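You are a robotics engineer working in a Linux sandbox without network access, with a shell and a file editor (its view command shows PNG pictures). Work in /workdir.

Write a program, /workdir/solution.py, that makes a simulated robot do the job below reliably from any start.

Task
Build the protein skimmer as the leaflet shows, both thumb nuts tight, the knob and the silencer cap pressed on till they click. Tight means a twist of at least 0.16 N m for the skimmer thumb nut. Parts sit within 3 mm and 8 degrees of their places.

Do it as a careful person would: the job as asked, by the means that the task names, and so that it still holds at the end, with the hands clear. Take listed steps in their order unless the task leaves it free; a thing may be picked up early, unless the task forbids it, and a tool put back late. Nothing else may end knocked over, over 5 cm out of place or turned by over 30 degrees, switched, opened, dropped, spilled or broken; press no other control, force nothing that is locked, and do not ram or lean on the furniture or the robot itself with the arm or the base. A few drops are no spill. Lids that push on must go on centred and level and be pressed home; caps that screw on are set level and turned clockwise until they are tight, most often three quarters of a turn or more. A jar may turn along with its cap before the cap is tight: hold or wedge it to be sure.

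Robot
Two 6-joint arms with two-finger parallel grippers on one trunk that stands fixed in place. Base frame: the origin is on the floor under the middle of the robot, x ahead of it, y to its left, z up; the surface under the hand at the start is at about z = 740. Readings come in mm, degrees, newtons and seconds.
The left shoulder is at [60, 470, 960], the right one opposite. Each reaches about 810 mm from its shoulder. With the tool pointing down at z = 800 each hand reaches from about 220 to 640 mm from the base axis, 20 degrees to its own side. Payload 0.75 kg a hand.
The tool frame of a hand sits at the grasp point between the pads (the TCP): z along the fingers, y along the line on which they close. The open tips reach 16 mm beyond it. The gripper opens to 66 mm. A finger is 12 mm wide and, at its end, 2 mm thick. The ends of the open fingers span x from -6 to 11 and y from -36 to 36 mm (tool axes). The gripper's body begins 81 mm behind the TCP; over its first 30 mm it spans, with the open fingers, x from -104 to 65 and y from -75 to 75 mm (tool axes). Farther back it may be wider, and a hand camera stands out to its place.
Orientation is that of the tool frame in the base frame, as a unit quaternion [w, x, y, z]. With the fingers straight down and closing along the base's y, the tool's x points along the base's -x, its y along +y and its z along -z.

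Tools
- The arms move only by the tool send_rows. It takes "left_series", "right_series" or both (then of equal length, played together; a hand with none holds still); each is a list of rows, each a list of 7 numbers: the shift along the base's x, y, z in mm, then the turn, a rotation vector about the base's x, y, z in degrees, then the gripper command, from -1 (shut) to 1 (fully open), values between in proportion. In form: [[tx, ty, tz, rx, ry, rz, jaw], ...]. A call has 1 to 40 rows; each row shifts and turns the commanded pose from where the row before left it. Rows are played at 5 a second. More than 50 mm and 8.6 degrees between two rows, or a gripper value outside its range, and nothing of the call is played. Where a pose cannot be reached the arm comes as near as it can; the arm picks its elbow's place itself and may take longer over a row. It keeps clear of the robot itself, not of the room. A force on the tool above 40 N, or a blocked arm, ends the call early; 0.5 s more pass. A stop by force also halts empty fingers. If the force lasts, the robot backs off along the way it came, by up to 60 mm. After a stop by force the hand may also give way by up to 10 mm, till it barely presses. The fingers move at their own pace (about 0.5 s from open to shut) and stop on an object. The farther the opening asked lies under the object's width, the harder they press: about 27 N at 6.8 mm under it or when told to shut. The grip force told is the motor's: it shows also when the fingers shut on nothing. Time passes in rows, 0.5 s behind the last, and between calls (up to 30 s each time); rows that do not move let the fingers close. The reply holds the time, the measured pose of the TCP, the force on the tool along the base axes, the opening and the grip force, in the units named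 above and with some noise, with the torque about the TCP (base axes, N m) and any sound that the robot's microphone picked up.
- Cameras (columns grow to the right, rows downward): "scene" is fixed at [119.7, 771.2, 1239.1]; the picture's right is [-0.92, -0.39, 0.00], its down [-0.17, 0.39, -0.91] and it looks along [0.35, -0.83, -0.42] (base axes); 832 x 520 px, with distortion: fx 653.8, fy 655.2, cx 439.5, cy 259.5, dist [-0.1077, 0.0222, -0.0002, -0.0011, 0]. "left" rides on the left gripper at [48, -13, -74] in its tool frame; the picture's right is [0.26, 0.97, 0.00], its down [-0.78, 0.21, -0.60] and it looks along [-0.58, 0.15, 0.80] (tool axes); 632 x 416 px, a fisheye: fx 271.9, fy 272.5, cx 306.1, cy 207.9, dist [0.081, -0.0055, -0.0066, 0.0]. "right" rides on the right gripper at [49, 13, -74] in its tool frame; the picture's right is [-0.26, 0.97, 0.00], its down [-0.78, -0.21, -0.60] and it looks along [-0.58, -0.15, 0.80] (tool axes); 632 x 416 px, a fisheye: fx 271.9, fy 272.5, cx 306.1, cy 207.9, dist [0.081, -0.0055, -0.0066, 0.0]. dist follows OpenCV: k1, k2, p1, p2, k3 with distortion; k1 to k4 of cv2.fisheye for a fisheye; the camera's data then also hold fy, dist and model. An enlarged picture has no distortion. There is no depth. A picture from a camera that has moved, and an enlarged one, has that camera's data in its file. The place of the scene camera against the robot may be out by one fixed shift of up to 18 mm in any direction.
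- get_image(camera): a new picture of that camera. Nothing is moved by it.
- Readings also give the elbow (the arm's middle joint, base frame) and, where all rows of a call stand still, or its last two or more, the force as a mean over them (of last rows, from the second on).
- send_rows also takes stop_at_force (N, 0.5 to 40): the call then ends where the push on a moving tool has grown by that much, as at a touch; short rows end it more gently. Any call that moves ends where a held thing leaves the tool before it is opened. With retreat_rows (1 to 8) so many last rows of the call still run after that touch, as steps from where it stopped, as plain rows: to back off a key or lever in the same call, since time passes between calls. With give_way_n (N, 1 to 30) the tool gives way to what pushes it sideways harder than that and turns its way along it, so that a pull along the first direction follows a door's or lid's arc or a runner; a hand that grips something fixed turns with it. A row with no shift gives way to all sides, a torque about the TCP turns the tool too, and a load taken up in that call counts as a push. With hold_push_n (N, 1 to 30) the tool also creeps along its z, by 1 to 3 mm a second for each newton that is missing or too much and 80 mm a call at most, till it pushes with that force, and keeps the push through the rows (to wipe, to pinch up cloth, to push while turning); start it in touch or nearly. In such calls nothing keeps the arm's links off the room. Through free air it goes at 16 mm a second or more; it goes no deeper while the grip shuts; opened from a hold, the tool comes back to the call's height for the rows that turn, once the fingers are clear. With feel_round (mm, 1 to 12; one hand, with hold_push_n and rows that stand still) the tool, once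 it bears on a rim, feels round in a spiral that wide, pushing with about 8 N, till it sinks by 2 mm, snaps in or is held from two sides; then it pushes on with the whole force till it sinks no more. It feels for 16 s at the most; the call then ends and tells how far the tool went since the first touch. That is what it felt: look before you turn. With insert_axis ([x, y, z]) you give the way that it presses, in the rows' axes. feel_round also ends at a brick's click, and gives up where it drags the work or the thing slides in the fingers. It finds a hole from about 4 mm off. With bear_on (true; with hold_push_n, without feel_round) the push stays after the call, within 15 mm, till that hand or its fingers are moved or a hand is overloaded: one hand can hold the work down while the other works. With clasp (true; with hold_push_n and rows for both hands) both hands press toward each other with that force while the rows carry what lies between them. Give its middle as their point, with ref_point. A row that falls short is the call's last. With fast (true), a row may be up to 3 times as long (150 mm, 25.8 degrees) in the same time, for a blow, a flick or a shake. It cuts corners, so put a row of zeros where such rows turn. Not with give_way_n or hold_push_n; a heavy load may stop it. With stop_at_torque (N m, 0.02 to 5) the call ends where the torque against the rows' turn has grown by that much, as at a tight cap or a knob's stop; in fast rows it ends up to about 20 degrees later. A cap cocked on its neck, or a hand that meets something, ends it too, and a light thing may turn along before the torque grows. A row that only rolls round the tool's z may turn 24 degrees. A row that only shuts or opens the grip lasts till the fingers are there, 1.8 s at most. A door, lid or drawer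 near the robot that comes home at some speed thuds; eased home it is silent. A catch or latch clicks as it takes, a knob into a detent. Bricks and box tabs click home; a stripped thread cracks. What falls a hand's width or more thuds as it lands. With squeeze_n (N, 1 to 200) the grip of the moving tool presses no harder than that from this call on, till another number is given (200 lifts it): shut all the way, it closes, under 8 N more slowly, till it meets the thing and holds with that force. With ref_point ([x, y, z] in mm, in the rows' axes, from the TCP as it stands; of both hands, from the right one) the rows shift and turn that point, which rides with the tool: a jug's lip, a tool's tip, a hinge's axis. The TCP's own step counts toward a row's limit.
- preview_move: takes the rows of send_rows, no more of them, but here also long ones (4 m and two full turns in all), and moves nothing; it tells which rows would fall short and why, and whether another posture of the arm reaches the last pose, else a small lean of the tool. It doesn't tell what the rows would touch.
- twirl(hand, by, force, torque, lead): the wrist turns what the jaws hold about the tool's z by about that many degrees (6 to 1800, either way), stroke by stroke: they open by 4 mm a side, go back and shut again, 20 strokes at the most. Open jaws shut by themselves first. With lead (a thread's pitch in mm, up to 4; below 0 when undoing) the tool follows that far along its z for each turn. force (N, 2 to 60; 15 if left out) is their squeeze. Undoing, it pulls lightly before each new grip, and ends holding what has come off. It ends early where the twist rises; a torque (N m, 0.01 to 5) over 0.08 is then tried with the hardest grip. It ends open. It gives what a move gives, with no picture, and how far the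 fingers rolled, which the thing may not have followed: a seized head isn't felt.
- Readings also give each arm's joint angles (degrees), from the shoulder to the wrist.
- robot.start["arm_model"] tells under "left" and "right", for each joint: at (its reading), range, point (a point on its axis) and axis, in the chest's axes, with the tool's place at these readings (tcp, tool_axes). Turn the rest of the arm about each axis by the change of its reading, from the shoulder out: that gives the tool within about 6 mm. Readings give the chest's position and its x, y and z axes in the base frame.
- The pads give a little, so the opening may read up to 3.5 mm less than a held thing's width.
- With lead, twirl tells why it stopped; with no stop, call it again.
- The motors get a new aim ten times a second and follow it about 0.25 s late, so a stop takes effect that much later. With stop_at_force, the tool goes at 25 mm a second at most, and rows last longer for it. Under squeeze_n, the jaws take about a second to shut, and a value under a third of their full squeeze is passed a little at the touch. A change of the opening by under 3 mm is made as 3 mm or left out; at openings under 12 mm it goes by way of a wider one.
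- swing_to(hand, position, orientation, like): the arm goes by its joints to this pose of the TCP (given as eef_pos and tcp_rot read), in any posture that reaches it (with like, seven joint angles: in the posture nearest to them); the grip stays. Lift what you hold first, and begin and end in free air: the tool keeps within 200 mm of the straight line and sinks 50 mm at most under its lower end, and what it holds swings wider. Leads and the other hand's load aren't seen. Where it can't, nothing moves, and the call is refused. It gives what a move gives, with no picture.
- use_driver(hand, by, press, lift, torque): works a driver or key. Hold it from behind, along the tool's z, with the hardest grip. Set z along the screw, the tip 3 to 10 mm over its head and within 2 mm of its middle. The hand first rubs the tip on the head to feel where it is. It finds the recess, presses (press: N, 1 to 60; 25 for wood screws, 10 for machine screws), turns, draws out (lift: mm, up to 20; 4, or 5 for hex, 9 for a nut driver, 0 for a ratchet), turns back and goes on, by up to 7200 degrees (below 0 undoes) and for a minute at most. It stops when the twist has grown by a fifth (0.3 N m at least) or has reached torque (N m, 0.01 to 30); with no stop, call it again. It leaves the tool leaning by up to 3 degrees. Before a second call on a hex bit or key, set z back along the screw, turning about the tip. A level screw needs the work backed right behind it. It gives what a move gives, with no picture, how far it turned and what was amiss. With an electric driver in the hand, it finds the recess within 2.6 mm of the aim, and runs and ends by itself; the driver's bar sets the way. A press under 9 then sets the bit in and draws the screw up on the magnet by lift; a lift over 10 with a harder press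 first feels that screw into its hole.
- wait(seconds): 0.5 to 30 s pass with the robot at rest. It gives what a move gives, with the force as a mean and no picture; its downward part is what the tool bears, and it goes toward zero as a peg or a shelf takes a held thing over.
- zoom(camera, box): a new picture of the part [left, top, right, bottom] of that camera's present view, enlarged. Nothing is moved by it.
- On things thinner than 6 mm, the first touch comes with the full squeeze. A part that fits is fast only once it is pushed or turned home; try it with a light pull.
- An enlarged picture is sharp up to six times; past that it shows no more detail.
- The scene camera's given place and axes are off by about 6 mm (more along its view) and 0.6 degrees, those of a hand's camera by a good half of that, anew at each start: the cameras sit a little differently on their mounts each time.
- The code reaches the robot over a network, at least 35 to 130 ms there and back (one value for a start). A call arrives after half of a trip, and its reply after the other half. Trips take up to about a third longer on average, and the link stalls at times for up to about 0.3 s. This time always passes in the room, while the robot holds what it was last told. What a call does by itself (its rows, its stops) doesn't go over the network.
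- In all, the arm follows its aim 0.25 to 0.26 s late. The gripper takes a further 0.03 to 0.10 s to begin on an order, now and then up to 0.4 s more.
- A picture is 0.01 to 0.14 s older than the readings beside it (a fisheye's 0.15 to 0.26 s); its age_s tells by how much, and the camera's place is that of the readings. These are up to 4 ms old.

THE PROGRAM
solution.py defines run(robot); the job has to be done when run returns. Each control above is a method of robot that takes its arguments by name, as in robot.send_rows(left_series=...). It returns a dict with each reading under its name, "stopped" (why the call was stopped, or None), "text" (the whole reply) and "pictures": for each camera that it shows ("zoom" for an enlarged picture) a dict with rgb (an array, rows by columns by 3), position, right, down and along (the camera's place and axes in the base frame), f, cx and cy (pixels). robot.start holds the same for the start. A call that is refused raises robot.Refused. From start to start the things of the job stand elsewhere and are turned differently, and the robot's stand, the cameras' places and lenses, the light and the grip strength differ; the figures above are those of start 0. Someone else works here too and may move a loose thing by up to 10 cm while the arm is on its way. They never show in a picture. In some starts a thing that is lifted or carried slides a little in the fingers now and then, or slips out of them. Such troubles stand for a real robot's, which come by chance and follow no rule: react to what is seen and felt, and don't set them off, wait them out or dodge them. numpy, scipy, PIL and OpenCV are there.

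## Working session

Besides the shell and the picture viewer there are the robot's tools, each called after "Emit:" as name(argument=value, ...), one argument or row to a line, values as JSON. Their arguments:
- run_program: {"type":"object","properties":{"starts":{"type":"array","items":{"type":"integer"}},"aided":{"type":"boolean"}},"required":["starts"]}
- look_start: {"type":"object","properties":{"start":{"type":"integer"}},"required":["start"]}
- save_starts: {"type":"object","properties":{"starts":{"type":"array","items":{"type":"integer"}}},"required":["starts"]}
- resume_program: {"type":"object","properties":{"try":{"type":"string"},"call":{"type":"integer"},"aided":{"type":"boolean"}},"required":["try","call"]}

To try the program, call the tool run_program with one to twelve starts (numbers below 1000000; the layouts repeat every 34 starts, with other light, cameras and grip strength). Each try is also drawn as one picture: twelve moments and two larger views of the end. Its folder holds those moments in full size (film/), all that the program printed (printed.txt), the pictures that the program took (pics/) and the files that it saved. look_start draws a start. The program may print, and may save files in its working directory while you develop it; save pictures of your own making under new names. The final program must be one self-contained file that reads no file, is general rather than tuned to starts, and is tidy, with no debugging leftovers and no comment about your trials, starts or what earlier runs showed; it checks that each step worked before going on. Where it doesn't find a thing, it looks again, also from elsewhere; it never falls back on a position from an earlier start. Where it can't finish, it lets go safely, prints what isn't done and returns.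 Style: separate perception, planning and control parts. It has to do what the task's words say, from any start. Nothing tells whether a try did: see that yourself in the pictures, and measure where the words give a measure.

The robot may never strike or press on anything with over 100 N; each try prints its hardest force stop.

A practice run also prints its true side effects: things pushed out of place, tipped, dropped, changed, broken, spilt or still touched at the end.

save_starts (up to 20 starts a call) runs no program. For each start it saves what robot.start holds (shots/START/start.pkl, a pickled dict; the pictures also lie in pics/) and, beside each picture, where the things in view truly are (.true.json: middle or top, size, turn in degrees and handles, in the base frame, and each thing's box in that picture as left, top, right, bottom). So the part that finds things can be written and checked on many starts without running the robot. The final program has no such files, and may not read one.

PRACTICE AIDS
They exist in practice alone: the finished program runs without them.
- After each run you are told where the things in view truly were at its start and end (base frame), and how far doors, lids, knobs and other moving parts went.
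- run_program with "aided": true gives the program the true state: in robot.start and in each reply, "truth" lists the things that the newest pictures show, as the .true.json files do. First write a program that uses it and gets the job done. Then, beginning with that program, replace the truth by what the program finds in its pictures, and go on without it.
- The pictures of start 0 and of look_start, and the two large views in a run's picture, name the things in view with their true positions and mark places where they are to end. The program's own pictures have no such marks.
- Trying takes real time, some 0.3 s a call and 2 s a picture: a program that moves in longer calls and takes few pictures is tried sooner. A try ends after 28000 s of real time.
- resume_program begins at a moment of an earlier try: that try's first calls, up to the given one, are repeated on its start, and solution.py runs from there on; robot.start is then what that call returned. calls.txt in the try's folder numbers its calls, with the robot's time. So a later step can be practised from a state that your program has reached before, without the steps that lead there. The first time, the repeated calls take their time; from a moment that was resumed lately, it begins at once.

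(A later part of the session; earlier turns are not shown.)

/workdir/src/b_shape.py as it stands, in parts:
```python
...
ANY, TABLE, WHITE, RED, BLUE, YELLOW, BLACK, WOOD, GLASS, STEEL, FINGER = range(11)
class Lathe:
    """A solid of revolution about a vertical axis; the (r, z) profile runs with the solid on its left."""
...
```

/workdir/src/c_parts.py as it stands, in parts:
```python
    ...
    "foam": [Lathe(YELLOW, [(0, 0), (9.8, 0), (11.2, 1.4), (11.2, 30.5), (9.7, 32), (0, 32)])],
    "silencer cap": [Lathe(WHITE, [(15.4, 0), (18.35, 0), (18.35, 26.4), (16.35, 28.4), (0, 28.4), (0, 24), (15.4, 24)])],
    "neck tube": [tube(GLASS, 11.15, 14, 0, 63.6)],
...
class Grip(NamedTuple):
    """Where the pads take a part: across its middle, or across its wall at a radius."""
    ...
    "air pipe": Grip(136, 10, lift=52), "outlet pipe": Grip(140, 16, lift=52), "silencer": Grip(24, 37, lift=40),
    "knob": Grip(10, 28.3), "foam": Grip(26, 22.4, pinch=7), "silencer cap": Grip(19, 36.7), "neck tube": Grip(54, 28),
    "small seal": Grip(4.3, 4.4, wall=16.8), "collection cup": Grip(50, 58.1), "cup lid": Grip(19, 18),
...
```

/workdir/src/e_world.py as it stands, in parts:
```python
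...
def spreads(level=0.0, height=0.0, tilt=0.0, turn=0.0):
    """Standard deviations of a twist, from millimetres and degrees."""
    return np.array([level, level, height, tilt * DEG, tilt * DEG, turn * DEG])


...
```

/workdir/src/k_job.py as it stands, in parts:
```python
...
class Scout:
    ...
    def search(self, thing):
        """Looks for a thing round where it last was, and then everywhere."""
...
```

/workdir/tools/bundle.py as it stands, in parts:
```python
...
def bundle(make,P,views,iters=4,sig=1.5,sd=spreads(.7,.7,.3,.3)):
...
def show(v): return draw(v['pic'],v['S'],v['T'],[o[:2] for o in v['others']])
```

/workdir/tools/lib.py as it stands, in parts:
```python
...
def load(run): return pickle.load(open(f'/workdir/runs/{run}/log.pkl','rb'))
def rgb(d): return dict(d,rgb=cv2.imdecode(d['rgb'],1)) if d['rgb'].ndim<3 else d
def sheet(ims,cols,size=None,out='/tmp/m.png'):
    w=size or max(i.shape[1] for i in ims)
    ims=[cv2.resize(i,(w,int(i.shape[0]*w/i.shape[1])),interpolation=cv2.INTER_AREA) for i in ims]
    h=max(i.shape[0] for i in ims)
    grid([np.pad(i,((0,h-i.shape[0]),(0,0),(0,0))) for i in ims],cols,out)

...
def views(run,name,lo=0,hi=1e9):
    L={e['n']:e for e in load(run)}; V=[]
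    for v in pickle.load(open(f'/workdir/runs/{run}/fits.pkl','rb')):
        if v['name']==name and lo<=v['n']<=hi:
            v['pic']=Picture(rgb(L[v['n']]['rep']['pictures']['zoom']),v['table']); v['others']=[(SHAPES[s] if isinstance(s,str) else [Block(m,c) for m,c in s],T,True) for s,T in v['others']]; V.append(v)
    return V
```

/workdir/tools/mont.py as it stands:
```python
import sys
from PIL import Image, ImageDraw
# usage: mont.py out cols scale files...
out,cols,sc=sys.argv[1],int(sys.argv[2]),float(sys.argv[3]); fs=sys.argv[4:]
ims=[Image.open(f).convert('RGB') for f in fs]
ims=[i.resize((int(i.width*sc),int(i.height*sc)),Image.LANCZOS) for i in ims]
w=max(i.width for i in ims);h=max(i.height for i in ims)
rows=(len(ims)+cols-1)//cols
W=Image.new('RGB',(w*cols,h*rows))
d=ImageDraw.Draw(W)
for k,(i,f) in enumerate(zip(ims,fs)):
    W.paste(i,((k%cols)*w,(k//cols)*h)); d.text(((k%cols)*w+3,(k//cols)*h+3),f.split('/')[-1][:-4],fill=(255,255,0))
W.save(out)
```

```bash
cd /workdir; cat src/f_eyes.py src/e_world.py; cat exp/r.py
```

```text
# ======================================================================
# Perception: cameras
# ======================================================================

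def camera_pose(data):
    U, _, V = np.linalg.svd(np.array([data["right"], data["down"], data["along"]]).T)
    return pose(data["position"], U @ V)


class Camera:
    """The fisheye camera on a hand."""

    SHARPEST_BOX = 100

    def __init__(self, robot, estimate, arm):
        self.robot, self.name, self.arm = robot, arm.side, arm
        self.lens = robot.start["pictures"][arm.side]
        self.size = np.array(self.lens["rgb"].shape[1::-1])
        self.table = Picture(self.lens).table
        self.mount = inv(arm.read_pose) @ camera_pose(self.lens)
        self.frame = Frame(estimate, arm.tool, self.mount, spreads(2.8, 2.8, 0.35, 0.35))

    def pixels(self, points):
        """Where points of the room lie in the camera's own, distorted picture."""
        seen, lens = apply(inv(self.frame.T), points), self.lens
        out = np.minimum(np.arctan2(np.linalg.norm(seen[:, :2], axis=1), seen[:, 2])[:, None], 1.3)
        out = out * (1 + lens["dist"][0] * out ** 2 + lens["dist"][1] * out ** 4)
        return unit(seen[:, :2]) * out * lens["f"] + [lens["cx"], lens["cy"]]

    def take(self, points, margin=6):
        """An enlarged picture round some points of the room; None if they are out of view."""
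        pixels = self.pixels(points)
        low, high = np.maximum(pixels.min(0) - margin, 0), np.minimum(pixels.max(0) + margin, self.size)
        if np.any(high - low < 2 * margin):
            return None
        lacking = np.maximum(self.SHARPEST_BOX - (high - low), 0) / 2
        low, high = np.maximum(low - lacking, 0), np.minimum(high + lacking, self.size)
        data = self.robot.zoom(camera=self.name, box=[int(v) for v in (*low, *high)])["pictures"]["zoom"]
        self.arm.take_pose(camera_pose(data) @ inv(self.mount), self.arm.joints.read, 0.15 * DEG)
        picture = Picture(data, self.table)
        if picture.table_share > 0.3:
            self.table = picture.table
        return picture


class Thing:
    """A part of the kit, or a stand that parts lie on."""

    def __init__(self, name, kind, estimate):
        self.name, self.kind, self.solids = name, kind, SHAPES[kind]
        self.corners = bounds(self.solids)
        self.height = self.corners[:, 2].max()
        self.round = all(isinstance(solid, Lathe) for solid in self.solids)
        self.glassy = any(solid.material == GLASS for solid in self.solids)
        self.radius = self.corners[:, 0].max()
        on_top = [r for solid in self.solids if isinstance(solid, Lathe) for r, z in solid.a if z == self.height]
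        self.rim = sum(on_top) / 2
        self.frame = Frame(estimate, None, np.eye(4), spreads())
        self.located = self.secured = False

    @property
    def T(self):
        return self.frame.T

    def standing_spread(self, level):
        """How far off the pose of a thing that stands on the table may be."""
        return spreads(level, 0.1, 0.03, 0 if self.round else 0.7 * level)


class World:
    """The arms, the cameras and the things, and how pictures correct what is known of them."""

    def __init__(self, robot):
        self.estimate = estimate = Estimate()
        self.arms = [Arm(robot, side, estimate) for side in ("left", "right")]
        self.eyes = {arm: Camera(robot, estimate, arm) for arm in self.arms}
        self.things = {name: Thing(name, name, estimate) for name in SHAPES if name != "thumb nut"}
        self.things.update({name: Thing(name, "thumb nut", estimate) for name in ("first nut", "second nut")})
        self.table = table_top(lattice((250, 750), (-500, 500)))

    def other(self, arm):
        return self.arms[arm is self.arms[0]]

    def located(self):
        return [thing for thing in self.things.values() if thing.located]

    def holder(self, thing):
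        return next((arm for arm in self.arms if thing.frame.parent is arm.tool), None)

    def clicks(self):
        return sum(arm.clicks for arm in self.arms)

    def inland(self, points):
        """How far points lie inside the table's edge."""
        sides = self.table[0].planes[np.abs(self.table[0].planes[:, 2]) < 0.5]
        return -(points[:, :2] @ sides[:, :2].T + sides[:, 3]).max(1)

    def board_under(self, point):
        for board in (self.things[name] for name in RIDERS):
            if board.located and board.solids[0].distance(apply(inv(board.T), [point]) * [1, 1, 0] + EZ)[0] < 0:
                return board
        return None

    def jostle(self, thing, amount):
        """A thing may have shifted within its play, and so may all that it stands on."""
        for each in self.located():
            if each is thing or thing.frame.hangs_on(each.frame):
                play = spreads(0.1, 0.1, 0.1, 0 if each.round else 0.1) * (amount if each is thing else 0.5)
                self.estimate.loosen(each.frame, play if each.frame.parent else each.standing_spread(0.3 * amount) * [1, 1, 0, 0, 0, 1])

    def slipped(self, arm, thing, amount):
        """A held thing may have slid or swung between the pads."""
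        self.estimate.loosen(thing.frame, amount * np.array([1, 0.2, 1, 0.4 * DEG, 2 * DEG, 0.7 * DEG]), arm.T @ pose(PADS))

    def in_view(self, camera, picture, but):
        """What may hide a thing or show behind it: solids, their pose in the camera's axes, and whether that is fixed."""
        back = inv(camera.frame.T)
        placed = [(thing.solids, thing.T, not thing.frame.hangs_on(but)) for thing in self.located() if thing.frame is not but]
        for arm in self.arms:
            bodies = arm.bodies(arm.angles, None if arm.tool is but else arm.width, arm is not camera.arm)
            placed += [(solids, T, True) for solids, T in bodies]
        shown = [(self.table, back, True)]
        for solids, T, fixed in placed:
            corners = apply(back @ T, bounds(solids))
            pixels = picture.project(corners)
            if np.any(corners[:, 2] > 0) and np.all((pixels.max(0) > 0) & (pixels.min(0) < picture.size)):
                shown.append((solids, back @ T, fixed))
        return shown

    def fit(self, camera, picture, solids, frame):
        guess, covariance = self.estimate.expected(frame, camera.frame)
        return Fit(picture, solids, guess, covariance, self.in_view(camera, picture, frame)).run()

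    def accept(self, camera, fit, frame):
        """Takes a fit into the estimate, allowing for the faults of the shapes."""
        sight = fit.T[:3, 3]
        doubt = np.diag(spreads(0.06, 0.06, 0.04, 0.04) ** 2)
        doubt[:3, :3] += np.outer(sight, sight) * 0.007 ** 2
        soften = np.linalg.inv(np.eye(6) + fit.information @ doubt)
        pull = fit.pull - fit.information @ twist_between(fit.guess, fit.T)
        self.estimate.observe(frame, camera.frame, fit.T, soften @ fit.information, soften @ pull)

    def picture(self, camera, points):
        if any(arm.unsettled for arm in self.arms):
            reply = camera.robot.wait(seconds=0.5)
            for arm in self.arms:
                arm.take(reply)
                arm.unsettled = False
        return camera.take(points)

    def look(self, camera, *things, around=None, least=0.3):
        """Measures things in one new picture; gives those that were seen well."""
        if around is None:
            around = np.vstack([apply(thing.T, thing.corners) for thing in things])
        picture, seen = self.picture(camera, around), []
        for thing in things if picture is not None else ():
            fit = self.fit(camera, picture, thing.solids, thing.frame)
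            if fit.quality > least and fit.count > 30:
                self.accept(camera, fit, thing.frame)
                seen.append(thing)
        return seen

    def look_at_fingers(self, arm):
        camera = self.eyes[arm]
        picture = self.picture(camera, apply(arm.T, [[4, -40, 16], [4, 40, 16], [-10, 0, -10]]))
        fit = self.fit(camera, picture, fingers(arm.width), arm.tool)
        if fit.quality > 0.4:
            self.accept(camera, fit, arm.tool)


# ======================================================================
# Perception: one estimate of the arms' errors, the cameras and all things
# ======================================================================

def spreads(level=0.0, height=0.0, tilt=0.0, turn=0.0):
    """Standard deviations of a twist, from millimetres and degrees."""
    return np.array([level, level, height, tilt * DEG, tilt * DEG, turn * DEG])


def both_parts(R):
    """A rotation as it acts on twists."""
    return np.kron(np.eye(2), R)


class Frame:
    """A pose in its parent's axes, or in the room's if it has none."""

    def __init__(self, estimate, parent, local, spread):
        self.parent, self.local = parent, local
        self.slot = estimate.add(self, spread)

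    @property
    def T(self):
        return pose_of(self.parent) @ self.local

    def hangs_on(self, other):
        return self.parent is not None and (self.parent is other or self.parent.hangs_on(other))

    def motion(self):
        """The frame's twist in the room for each of its six errors."""
        return both_parts(pose_of(self.parent)[:3, :3])

    def correct(self, change):
        self.local = nudged(self.local, change)


def pose_of(frame):
    return np.eye(4) if frame is None else frame.T


class Joints(Frame):
    """An arm's tool as its joints place it: each joint reads wrong by a fixed angle."""

    def __init__(self, estimate, shoulder):
        super().__init__(estimate, shoulder, np.eye(4), np.radians([0.8, 0.4, 0.4, 2.2, 2.0, 2.6]))
        self.read, self.offsets = np.zeros(6), np.zeros(6)

    @property
    def angles(self):
        return self.read + self.offsets

    def motion(self):
        return super().motion() @ jacobian(self.angles)

    def correct(self, change=0.0):
        self.offsets = self.offsets + change
        self.local = forward(self.angles)


class Estimate:
    """A Kalman filter over frames that hang on one another."""

    def __init__(self):
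        self.frames, self.P = [], np.zeros((0, 0))

    def add(self, frame, spread):
        slot = slice(len(self.P), len(self.P) + 6)
        self.P = np.pad(self.P, (0, 6))
        self.P[slot, slot] = np.diag(spread ** 2)
        self.frames.append(frame)
        return slot

    def sensitivity(self, frame, point):
        H = np.zeros((6, len(self.P)))
        while frame is not None:
            motion = frame.motion()
            motion[:3] += np.cross(motion[3:].T, point - frame.T[:3, 3]).T
            H[:, frame.slot], frame = motion, frame.parent
        return H

    def relative(self, frame, observer):
        """The frame's pose in the observer's axes, and how that depends on all errors."""
        T, back = frame.T, inv(pose_of(observer))
        H = self.sensitivity(frame, T[:3, 3]) - self.sensitivity(observer, T[:3, 3])
        return back @ T, both_parts(back[:3, :3]) @ H

    def expected(self, frame, observer):
        """The frame's pose in the observer's axes, and its covariance."""
        T, H = self.relative(frame, observer)
        return T, H @ self.P @ H.T

    def observe(self, frame, observer, seen, information, pull=0.0):
        """Takes in that the frame lies at a pose in the observer's axes, as surely as the information says."""
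        done = np.zeros(len(self.P))
        for _ in range(3):
            T, H = self.relative(frame, observer)
            gain = self.P @ H.T @ np.linalg.inv(np.eye(6) + information @ H @ self.P @ H.T)
            change = gain @ (pull + information @ (twist_between(T, seen) + H @ done)) - done
            for each in self.frames:
                each.correct(change[each.slot])
            done += change
            if np.abs(change.reshape(-1, 6) / spreads(1, 1, 0.3, 0.3)).max() < 1:
                break
        self.P = self.P - gain @ information @ H @ self.P
        self.P = (self.P + self.P.T) / 2

    def attach(self, frame, parent):
        """From now on the frame moves with another one."""
        frame.local, H = self.relative(frame, parent)
        frame.parent = parent
        self.P[frame.slot] = H @ self.P
        self.P[:, frame.slot] = self.P @ H.T

    def loosen(self, frame, spread, about=None):
        """The frame may have moved: the spread is in the axes and about the origin of a pose, or the frame's own."""
        about = frame.T if about is None else about
        motion = both_parts(about[:3, :3]) * spread
        motion[:3] += np.cross(motion[3:].T, frame.T[:3, 3] - about[:3, 3]).T
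        motion = frame.motion().T @ motion
        self.P[frame.slot, frame.slot] += motion @ motion.T

    def fade(self, frame, kept, spread):
        """Forgets part of what is known of a frame that strays round its parent."""
        frame.local = nudged(np.eye(4), kept * twist_between(np.eye(4), frame.local))
        self.P[frame.slot] *= kept
        self.P[:, frame.slot] *= kept
        self.P[frame.slot, frame.slot] += np.diag(spread ** 2) * (1 - kept ** 2)

    def put(self, frame, parent, local, spread):
        """Forgets where the frame was, and starts anew from a guess."""
        self.fade(frame, 0.0, spread)
        frame.parent, frame.local = parent, local
def main(r):
    w=restore(r,RUN,CALL); J=Job(w)
    try:
        if FIRST<0: J.make_room()
        J.build(LEAFLET[max(FIRST,0):LAST]); log('ALL DONE')
    except Trouble as t: log('GAVE UP',t)
```

```bash
cd /workdir; cat tools/bundle.py; cat tools/lib.py | head -80; cat tools/f.sh tools/l.sh
```

```text
from lib import *
def all_points(pic,solids,T,ref=None):
    eye=inv(T)[:3,3]; out=[]
    for k,s in enumerate(solids):
        if s.outlined:
            r=(ref or solids)[k]; reach=max(norm(eye-np.clip(eye,r.low,r.high)),40.)
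            for pts,tg,f0,f1 in s.outline(eye,5*reach/pic.f): out.append(np.c_[pts,np.tile([k*1e3,f0*1e3,f1*1e3],(len(pts),1))])
    return np.vstack(out)
def bundle(make,P,views,iters=4,sig=1.5,sd=spreads(.7,.7,.3,.3)):
    "each view keeps its own pose"
    P=dict(P); P0=dict(P); free=list(P); n=len(free)
    for it in range(iters):
        H=np.eye(n)/sig**2; g=np.array([P0[k]-P[k] for k in free])/sig**2; Q=[]
        for v in views:
            pic=v['pic']; S=make(**P); G=v.setdefault('T0',v['T'])
            f=Fit(pic,S,G,np.diag(sd**2),v['others']); f.T=v['T']
            for sc in (2.,1.,1.): o=f.outline(f.T,sc,900); f.T,q=f.refine(f.T,sc,o) if len(o)>8 else (f.T,0)
            v['T']=f.T; v['S']=S; Q.append(q)
            if q<.15: continue
            o,T,res,w=f.matches; J=o.jacobian(pic,T); res=res+J@twist_between(G,T); key=np.c_[o.points,o.solid*1e3,o.faces*1e3]; K=[]
            for k in free:
                A=all_points(pic,make(**{**P,k:P[k]+1e-4}),T,S); d,i=cKDTree(A).query(key)
                K.append(np.where(d<2e-3,(((A[i,:3]-o.points)@T[:3,:3].T)*J[:,:3]).sum(1)/1e-4,0))
            K=np.array(K).T; w=w/(.35**2+(.08*np.linalg.norm(J[:,:3],axis=1))**2)/5
            Hp=np.linalg.inv(J.T@(w[:,None]*J)+np.diag(sd**-2.)); B=K.T@(w[:,None]*J)
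            H+=K.T@(w[:,None]*K)-B@Hp@B.T; g+=K.T@(w*res)-B@Hp@(J.T@(w*res))
        d=np.linalg.solve(H,g); e=np.sqrt(np.diag(np.linalg.inv(H)))
        for k,x in zip(free,d): P[k]+=x
    print('q %.2f (was %.2f)'%(np.mean(Q),np.mean([v['q'] for v in views])),' '.join('%s=%.2f%s'%(k,P[k],'(%.1f)'%s if s>.2 else '') for k,s in zip(free,e)),'last',np.abs(d).max().round(2))
    return P
def show(v): return draw(v['pic'],v['S'],v['T'],[o[:2] for o in v['others']])
import sys,glob,os
sys.path.insert(0,'/workdir/tools')
for _f in sorted(glob.glob('/workdir/src/*.py'))+['/workdir/exp/common.py']:
    exec(compile(open(_f).read(),_f,'exec'))
from plot import panel,grid
def load(run): return pickle.load(open(f'/workdir/runs/{run}/log.pkl','rb'))
def rgb(d): return dict(d,rgb=cv2.imdecode(d['rgb'],1)) if d['rgb'].ndim<3 else d
def sheet(ims,cols,size=None,out='/tmp/m.png'):
    w=size or max(i.shape[1] for i in ims)
    ims=[cv2.resize(i,(w,int(i.shape[0]*w/i.shape[1])),interpolation=cv2.INTER_AREA) for i in ims]
    h=max(i.shape[0] for i in ims)
    grid([np.pad(i,((0,h-i.shape[0]),(0,0),(0,0))) for i in ims],cols,out)

class Replay:
    Refused=RuntimeError
    def __init__(s,run): s.L=load(run); s.start=s.L[0]['rep']; s.k=0
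    def __getattr__(s,name):
        def f(**kw):
            s.k+=1; e=s.L[s.k]; assert e['call']==name,(s.k,name,e['call']); return dict(e['rep'],pictures={c:rgb(p) for c,p in e['rep']['pictures'].items()})
        return f
def views(run,name,lo=0,hi=1e9):
    L={e['n']:e for e in load(run)}; V=[]
    for v in pickle.load(open(f'/workdir/runs/{run}/fits.pkl','rb')):
        if v['name']==name and lo<=v['n']<=hi:
            v['pic']=Picture(rgb(L[v['n']]['rep']['pictures']['zoom']),v['table']); v['others']=[(SHAPES[s] if isinstance(s,str) else [Block(m,c) for m,c in s],T,True) for s,T in v['others']]; V.append(v)
    return V
# usage: f.sh run cols scale n1 n2 ...  (a-b = range)
cd /workdir; r=$(ls -d runs/$1* | tail -1); c=$2; s=$3; shift 3; F=""
for n in "$@"; do for k in $(seq ${n%-*} ${n#*-}); do f=$r/fits/$(printf %04d $k).jpg; [ -f $f ] && F="$F $f"; done; done
python3 tools/mont.py /tmp/m.png $c $s $F
# usage: l.sh RUN [from [to]] : log without fit lines (F=1 with)
cd /workdir; r=$(ls -d runs/$1* | tail -1); awk -v a=${2:-0} -v b=${3:-99999} '$1>=a && $1<=b || !/^[0-9]+ [0-9]+\|/' $r/dbg.txt | { [ -n "$F" ] && cat || grep -v '   fit '; } | grep -v 'hardest at [0-9]* N$' | grep -v '^ *[~^]*$' | tr -s ' ' | cut -c1-${W:-150}
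```

```bash
cd /workdir; grep -E 'TROUBLE|GAVE|ALL DONE|FITTED|PUSHED|twists|place|pick|push ' runs/027_start0/dbg.txt; grep 'fit .* silencer cap' runs/027_start0/dbg.txt
```

```text
85 111| place [335. -60.] -90 from [ 493.9  -104.04] -7
85 111| pick bubble plate right lean 0 cost 0.0
104 148| pick base right lean 28 cost 1.7
125 180| pick large seal left lean 0 cost 2.4
154 213| FITTED large seal [-0.62  1.22  9.36] tilt 0.3 False
154 213| push large seal left lean 28
173 240| TROUBLE stopped in row 3 (left hand): the force on the tool passed its limit at 40 N (the readings are from after the stop); the commanded pose is now the measured one
186 259| push large seal right lean -28
209 284| PUSHED large seal [0.54 0.55 0.36] tilt 0.2 False
209 284| pick pump left lean 10 cost 1.1
251 331| FITTED pump [-1.09  0.42  0.39] tilt 0.5 False
251 331| pick bubble plate right lean 0 cost 0.1
291 382| FITTED bubble plate [-0.05 -0.26  0.59] tilt 0.8 False
291 382| pick body tube left lean 10 cost 0.3
340 437| FITTED body tube [ 0.44 -0.59 -0.01] tilt 0.1 False
340 437| pick cone plate left lean 10 cost 0.5
343 444| TROUBLE the cone plate is not where it was
361 469| pick cone plate left lean 10 cost 0.5
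401 516| FITTED cone plate [-0.12 -0.42  0.18] tilt 0.6 False
401 516| pick first nut left lean 20 cost 1.0
422 545| pick first nut left lean 0 cost 0.1
455 585| FITTED first nut [-0.34  0.42  6.4 ] tilt 0.1 False
545 762| TROUBLE the right hand met something
566 801| TROUBLE the right hand met something
587 841| TROUBLE the right hand met something
608 881| TROUBLE the right hand met something
670 994|   twists [0.24 0.44] 23.1
676 998| pick second nut right lean 0 cost 0.2
707 1038| FITTED second nut [-0.11  0.36  6.29] tilt 0.3 False
830 1287|   twists [0.4  0.33] 23.8
836 1291| pick air pipe right lean 20 cost 0.7
847 1312| TROUBLE the left arm finds no free way back
903 1367| FITTED air pipe [-0.65 -0.47  2.54] tilt 1.0 False
903 1367| push air pipe right lean 0
925 1390| PUSHED air pipe [-0.15 -0.21  1.54] tilt 0.8 False
925 1390| pick outlet pipe right lean 20 cost 0.8
994 1461| FITTED outlet pipe [ 0.35 -0.53  1.2 ] tilt 0.1 False
994 1461| pick silencer right lean 10 cost 0.1
1026 1506| FITTED silencer [-0.64 -0.98 -2.24] tilt 0.3 False
1026 1506| pick knob right lean 28 cost 1.2
1060 1545| FITTED knob [ 0.45 -1.59  1.16] tilt 1.2 False
1060 1545| push knob right lean 0
1081 1568| PUSHED knob [ 0.4   0.53 -0.11] tilt 0.6 True
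1081 1568| pick foam right lean 0 cost 1.0
1120 1620| FITTED foam [-0.38 -0.57  0.18] tilt 0.5 False
1120 1620| pick silencer cap left lean 35 cost 2.0
1132 1638| TROUBLE the silencer cap is not seen in the fingers
1178 1687| FITTED silencer cap [-0.01 -0.04 -2.42] tilt 0.2 True
1178 1687| pick neck tube right lean 0 cost 0.0
1218 1736| FITTED neck tube [ 0.32 -0.75  0.17] tilt 0.5 False
1218 1736| pick small seal left lean 20 cost 4.8
1258 1788| FITTED small seal [-0.14  0.16 48.55] tilt 0.9 False
1258 1788| push small seal right lean 0
1285 1826| PUSHED small seal [ 0.17  0.33 -0.39] tilt 0.1 False
1285 1826| pick collection cup right lean 0 cost 0.0
1323 1876| FITTED collection cup [ 0.32 -0.43  0.17] tilt 0.4 False
1323 1876| pick cup lid right lean 0 cost 0.0
1360 1922| FITTED cup lid [ 0.32 -0.53  1.31] tilt 0.4 False
1360 1922| push cup lid right lean 0
1377 1940| PUSHED cup lid [ 0.19 -0.14 -0.43] tilt 0.2 False
1377 1940| ALL DONE
1123 1629|    fit left silencer cap q0.63 n450 [-0.4  1.2 -1.6  0.   0.1  0. ]
1132 1638|    fit left silencer cap q0.29 n450 [ 1.7 -2.2  0.5  0.7  1.   0. ]
1141 1648|    fit left silencer cap q0.33 n450 [ 1.7 -2.1  0.7  0.9  0.2 -0.2]
1145 1656|    fit right silencer cap q0.39 n273 [-0.1 -2.8  0.9 -0.5 -0.9 -2.5]
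1146 1656|    fit left silencer cap q0.36 n411 [-0.6  0.6 -0.2 -0.3  0.3 -0. ]
1152 1663|    fit right silencer cap q0.44 n264 [-0.1 -0.4  0.5 -0.1  0.1 -6.4]
1153 1663|    fit left silencer cap q0.37 n400 [-0.5  0.3 -0.3 -0.4  0.3  0.2]
1159 1670|    fit right silencer cap q0.45 n260 [-0.4 -1.1  0.5  0.   0.3 -0.3]
1160 1670|    fit left silencer cap q0.38 n419 [-0.4  0.3 -0.2 -0.3  0.3  0.1]
1161 1670|    fit right silencer cap q0.45 n260 [-0.5 -0.5 -0.4  0.3  0.2 -0.6]
1162 1670|    fit left silencer cap q0.38 n417 [-0.3  0.2  0.7 -0.2  0.3 -0.3]
1167 1676|    fit right silencer cap q0.46 n257 [-0.4 -0.9  1.  -0.3 -0.1 -1.5]
1168 1676|    fit left silencer cap q0.40 n418 [-0.4  0.3 -0.  -0.2  0.3  0.2]
1177 1687|    fit right silencer cap q0.55 n342 [ 0.2 -2.5 -1.7 -0.2 -0.8  0.1]
1178 1687|    fit left silencer cap q0.56 n391 [-0.4  0.5  0.8 -0.1 -0.1 -0.4]
```

```bash
cd /workdir; cat > /tmp/cap.py <<'E'
import sys; sys.path.insert(0,'/workdir/tools')
from bundle import *
V=views('027_start0','silencer cap')
print([v['n'] for v in V])
ims=[]
for n in (1123,1132,1145,1167,1177,1178):
    v=[v for v in V if v['n']==n][0]
    ims.append(np.ascontiguousarray(v['pic'].rgb[...,::-1]))
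sheet(ims,3,520)
E
python3 /tmp/cap.py
```

```text
[1123, 1132, 1141, 1145, 1146, 1152, 1153, 1159, 1160, 1161, 1162, 1167, 1168, 1177, 1178]
```

View /tmp/m.png

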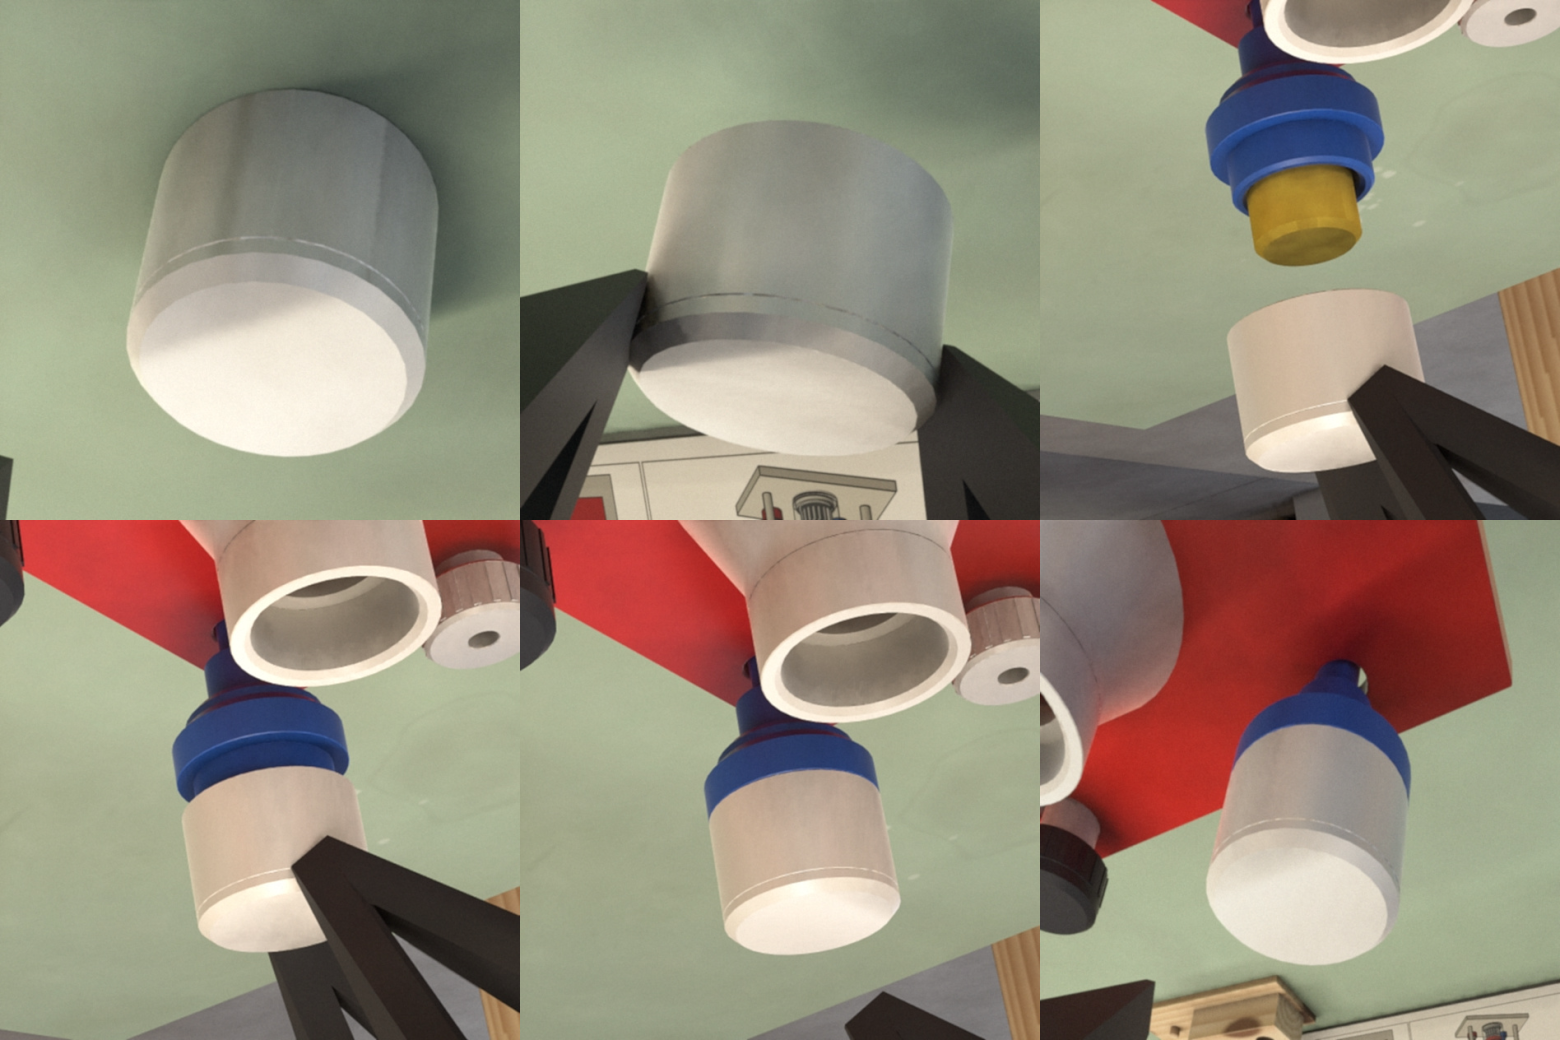

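```bash
cd /workdir; cat > /tmp/cap.py <<'E'
import sys; sys.path.insert(0,'/workdir/tools')
from bundle import *
V=views('027_start0','silencer cap')
def make(H,c,d,R=18.5): return [Lathe(WHITE,[(15.4,0),(R,0),(R,H-d),(R-c,H),(0,H),(0,22),(15.4,22)])]
P=bundle(make,dict(H=26,c=2.,d=2.),V,5,sd=spreads(1.5,1.5,.6,.6))
sheet([show(v) for v in V if v['n'] in (1123,1132,1145,1167,1177,1178)],3,520)
for v in V: print(v['n'],(v['C']@v['T'])[:3,3],(v['C']@v['T0'])[:3,3])
E
python3 /tmp/cap.py
```

```text
q 0.67 (was 0.43) H=25.90 c=2.00 d=2.03 last 0.0
1123 [576.13   8.24 740.24] [575.4    8.75 738.43]
1132 [578.47   6.78 773.07] [577.78   7.28 773.3 ]
1141 [578.68   8.06 809.03] [577.98   8.65 809.48]
1145 [366.66 -17.31 950.27] [365.69 -18.79 951.13]
1146 [366.22 -17.12 950.76] [365.61 -16.52 951.41]
1152 [365.66 -16.15 931.8 ] [365.54 -16.38 932.06]
1153 [365.38 -16.09 932.23] [364.99 -15.77 932.6 ]
1159 [365.14 -16.04 930.61] [364.42 -17.12 931.09]
1160 [364.72 -16.23 931.15] [364.47 -16.07 931.25]
1161 [364.77 -16.02 930.41] [364.21 -16.86 930.73]
1162 [364.58 -16.06 930.96] [364.36 -15.94 930.93]
1167 [365.28 -15.52 919.83] [364.79 -16.26 920.1 ]
1168 [364.79 -15.49 920.02] [364.42 -15.3  920.22]
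1177 [365.54 -14.53 911.87] [364.58 -15.91 910.05]
1178 [365.12 -14.78 912.52] [364.76 -14.51 910.43]
```

View /tmp/m.png

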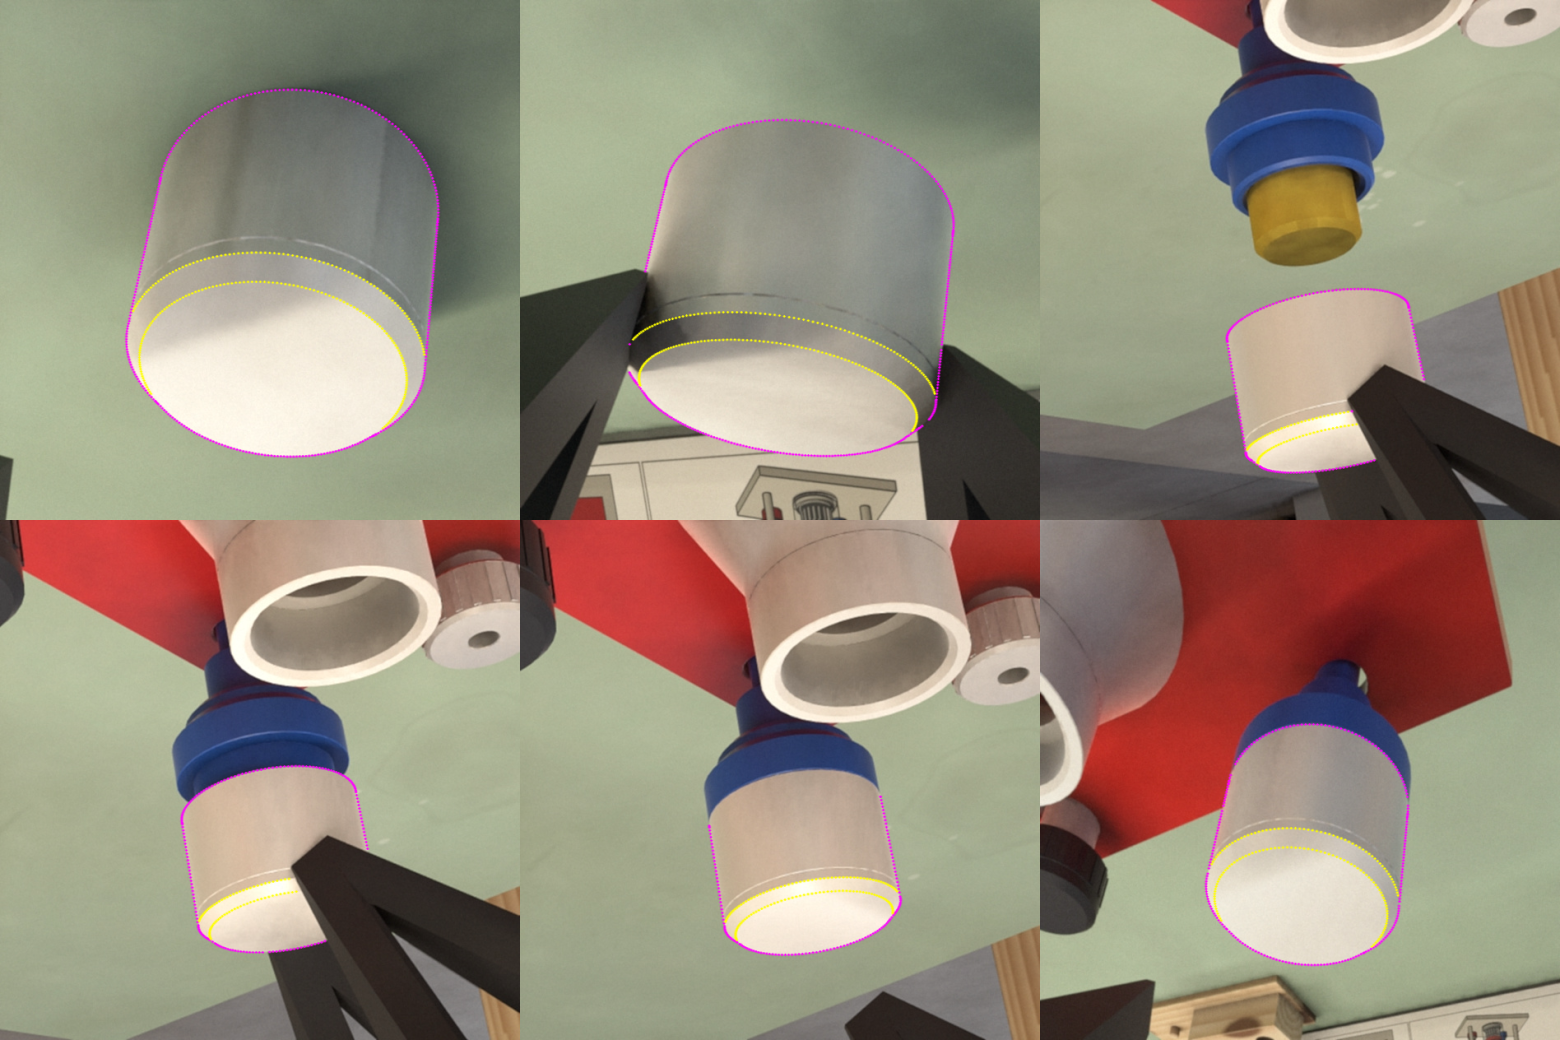

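```bash
cd /workdir; python3 - <<'E'
import re
s=open('src/c_parts.py').read()
s=s.replace('[(15.4, 0), (18.35, 0), (18.35, 26.4), (16.35, 28.4), (0, 28.4), (0, 24), (15.4, 24)]','[(15.4, 0), (18.5, 0), (18.5, 24), (16.5, 26), (0, 26), (0, 22), (15.4, 22)]').replace('Grip(19, 36.7)','Grip(17, 37)')
open('src/c_parts.py','w').write(s)
import collections,numpy as np
Q=collections.defaultdict(list)
for r in (0,1,5,10):
    for l in open(f'runs/027_start{r}/dbg.txt'):
        m=re.search(r'fit (left|right) (.*) q([\d.]+) n(\d+)',l)
        if m: Q[m[2]].append(float(m[3]))
for k,v in Q.items(): print(k,len(v),np.percentile(v,[0,10,50,90]).round(2))
E
```

```text
fingers 8 [0.9  0.9  0.92 0.94]
base 341 [0.   0.   0.54 0.69]
bubble plate 22 [0.74 0.75 0.79 0.83]
large seal 79 [0.11 0.53 0.77 0.83]
pump 34 [0.36 0.43 0.52 0.66]
body tube 40 [0.37 0.55 0.64 0.69]
cone plate 246 [0.03 0.71 0.84 0.94]
first nut 62 [0.52 0.6  0.66 0.72]
second nut 58 [0.5  0.55 0.62 0.69]
air pipe 45 [0.   0.46 0.81 0.91]
outlet pipe 24 [0.   0.13 0.62 0.76]
silencer 26 [0.57 0.7  0.79 0.84]
knob 12 [0.52 0.56 0.62 0.68]
foam 15 [0.01 0.01 0.45 0.89]
silencer cap 19 [0.29 0.35 0.45 0.59]
neck tube 26 [0.37 0.48 0.55 0.63]
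small seal 14 [0.51 0.61 0.78 0.82]
collection cup 18 [0.38 0.4  0.58 0.84]
cup lid 16 [0.72 0.72 0.75 0.78]
```

```bash
cd /workdir; cat > /tmp/t.py <<'E'
import sys; sys.path.insert(0,'/workdir/tools')
from lib import *
L=load('027_start0')
for t in L[0]['rep']['truth']: print({k:v for k,v in t.items() if k in('name','size','foot_top_z','centre')})
last={}
for e in L:
    for t in e['rep'].get('truth',[]) or []: last[t['name']]=(e['n'],t['centre'],t['foot_top_z'],t.get('tilt'))
for k,v in last.items(): print(k,v)
E
python3 /tmp/t.py; sh tools/f.sh 027_start0 4 0.62 213-222 249-251 1195-1196 1216-1218 1297-1300 1321-1323; ls runs/027_start0/fits | tr '\n' ' ' | sed 's/.jpg//g' | tail -c 600
```

```text
{'name': 'skimmer base', 'centre': [492.0, -105.0, 812.0], 'size': [180.0, 120.0, 144.0], 'foot_top_z': [740.0, 884.0]}
{'name': 'large seal', 'centre': [345.0, 172.0, 759.0], 'size': [58.0, 58.0, 5.0], 'foot_top_z': [757.0, 762.0]}
{'name': 'skimmer pump', 'centre': [518.0, 64.0, 768.0], 'size': [40.0, 40.0, 56.0], 'foot_top_z': [740.0, 796.0]}
{'name': 'bubble plate', 'centre': [331.0, -136.0, 746.0], 'size': [47.0, 47.0, 12.0], 'foot_top_z': [740.0, 752.0]}
{'name': 'body tube', 'centre': [400.0, 340.0, 795.0], 'size': [58.0, 58.0, 110.0], 'foot_top_z': [740.0, 850.0]}
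{'name': 'cone plate', 'centre': [554.0, 265.0, 765.0], 'size': [160.0, 98.0, 50.0], 'foot_top_z': [740.0, 790.0]}
{'name': 'outlet pipe', 'centre': [648.0, -250.0, 823.0], 'size': [16.0, 16.0, 150.0], 'foot_top_z': [748.0, 898.0]}
{'name': 'air pipe', 'centre': [646.0, -300.0, 820.0], 'size': [10.0, 10.0, 145.0], 'foot_top_z': [748.0, 893.0]}
{'name': 'air silencer', 'centre': [535.0, -296.0, 758.0], 'size': [37.0, 37.0, 36.0], 'foot_top_z': [740.0, 776.0]}
{'name': 'silencer foam', 'centre': [533.0, -372.0, 756.0], 'size': [22.0, 22.0, 32.0], 'foot_top_z': [740.0, 772.0]}
{'name': 'neck tube', 'centre': [427.0, -430.0, 772.0], 'size': [28.0, 28.0, 64.0], 'foot_top_z': [740.0, 804.0]}
{'name': 'small seal', 'centre': [376.0, 98.0, 759.0], 'size': [38.0, 38.0, 5.0], 'foot_top_z': [757.0, 762.0]}
{'name': 'collection cup', 'centre': [356.0, -437.0, 770.0], 'size': [58.0, 58.0, 60.0], 'foot_top_z': [740.0, 800.0]}
{'name': 'cup lid', 'centre': [434.0, -344.0, 753.0], 'size': [60.0, 60.0, 26.0], 'foot_top_z': [740.0, 766.0]}
{'name': 'skimmer thumb nut', 'centre': [451.0, 13.0, 748.0], 'size': [25.0, 24.0, 17.0], 'foot_top_z': [740.0, 757.0]}
{'name': 'skimmer thumb nut', 'centre': [295.0, -250.0, 748.0], 'size': [25.0, 24.0, 17.0], 'foot_top_z': [740.0, 757.0]}
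skimmer base (1385, [327.0, -57.0, 812.0], [740.0, 884.0], 0)
large seal (1385, [318.0, -57.0, 754.0], [752.0, 757.0], 0)
skimmer pump (1385, [316.0, -57.0, 780.0], [752.0, 808.0], 0)
bubble plate (1385, [316.0, -56.0, 798.0], [792.0, 804.0], 0)
body tube (1385, [317.0, -57.0, 812.0], [757.0, 867.0], 0)
cone plate (1385, [330.0, -58.0, 892.0], [867.0, 917.0], 0)
outlet pipe (1385, [361.0, -104.0, 827.0], [752.0, 902.0], 0)
air pipe (1385, [365.0, -13.0, 825.0], [752.0, 897.0], 1)
air silencer (1385, [365.0, -15.0, 903.0], [885.0, 921.0], 1)
silencer foam (1385, [366.0, -15.0, 917.0], [901.0, 933.0], 1)
neck tube (1385, [317.0, -57.0, 935.0], [903.0, 967.0], 0)
small seal (1385, [317.0, -57.0, 920.0], [917.0, 922.0], 0)
collection cup (1385, [318.0, -57.0, 952.0], [922.0, 982.0], 0)
cup lid (1385, [318.0, -57.0, 989.0], [976.0, 1002.0], 0)
skimmer thumb nut (1385, [315.0, -123.0, 884.0], [875.0, 892.0], 0)
0883 0884 0889 0890 0891 0901 0902 0903 0908 0909 0910 0923 0924 0925 0928 0939 0943 0944 0945 0952 0953 0954 0964 0965 0966 0971 0972 0973 0980 0981 0982 0992 0993 0994 0997 1005 1010 1011 1015 1016 1025 1026 1029 1040 1044 1045 1049 1050 1059 1060 1065 1066 1080 1081 1084 1093 1098 1099 1109 1110 1119 1120 1123 1132 1140 1141 1145 1146 1152 1153 1159 1160 1161 1162 1167 1168 1177 1178 1181 1193 1198 1199 1207 1208 1217 1218 1222 1232 1236 1237 1243 1244 1252 1253 1257 1258 1264 1265 1284 1285 1288 1298 1302 1303 1309 1310 1322 1323 1326 1337 1341 1342 1350 1351 1359 1360 1365 1366 1376 1377 
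```

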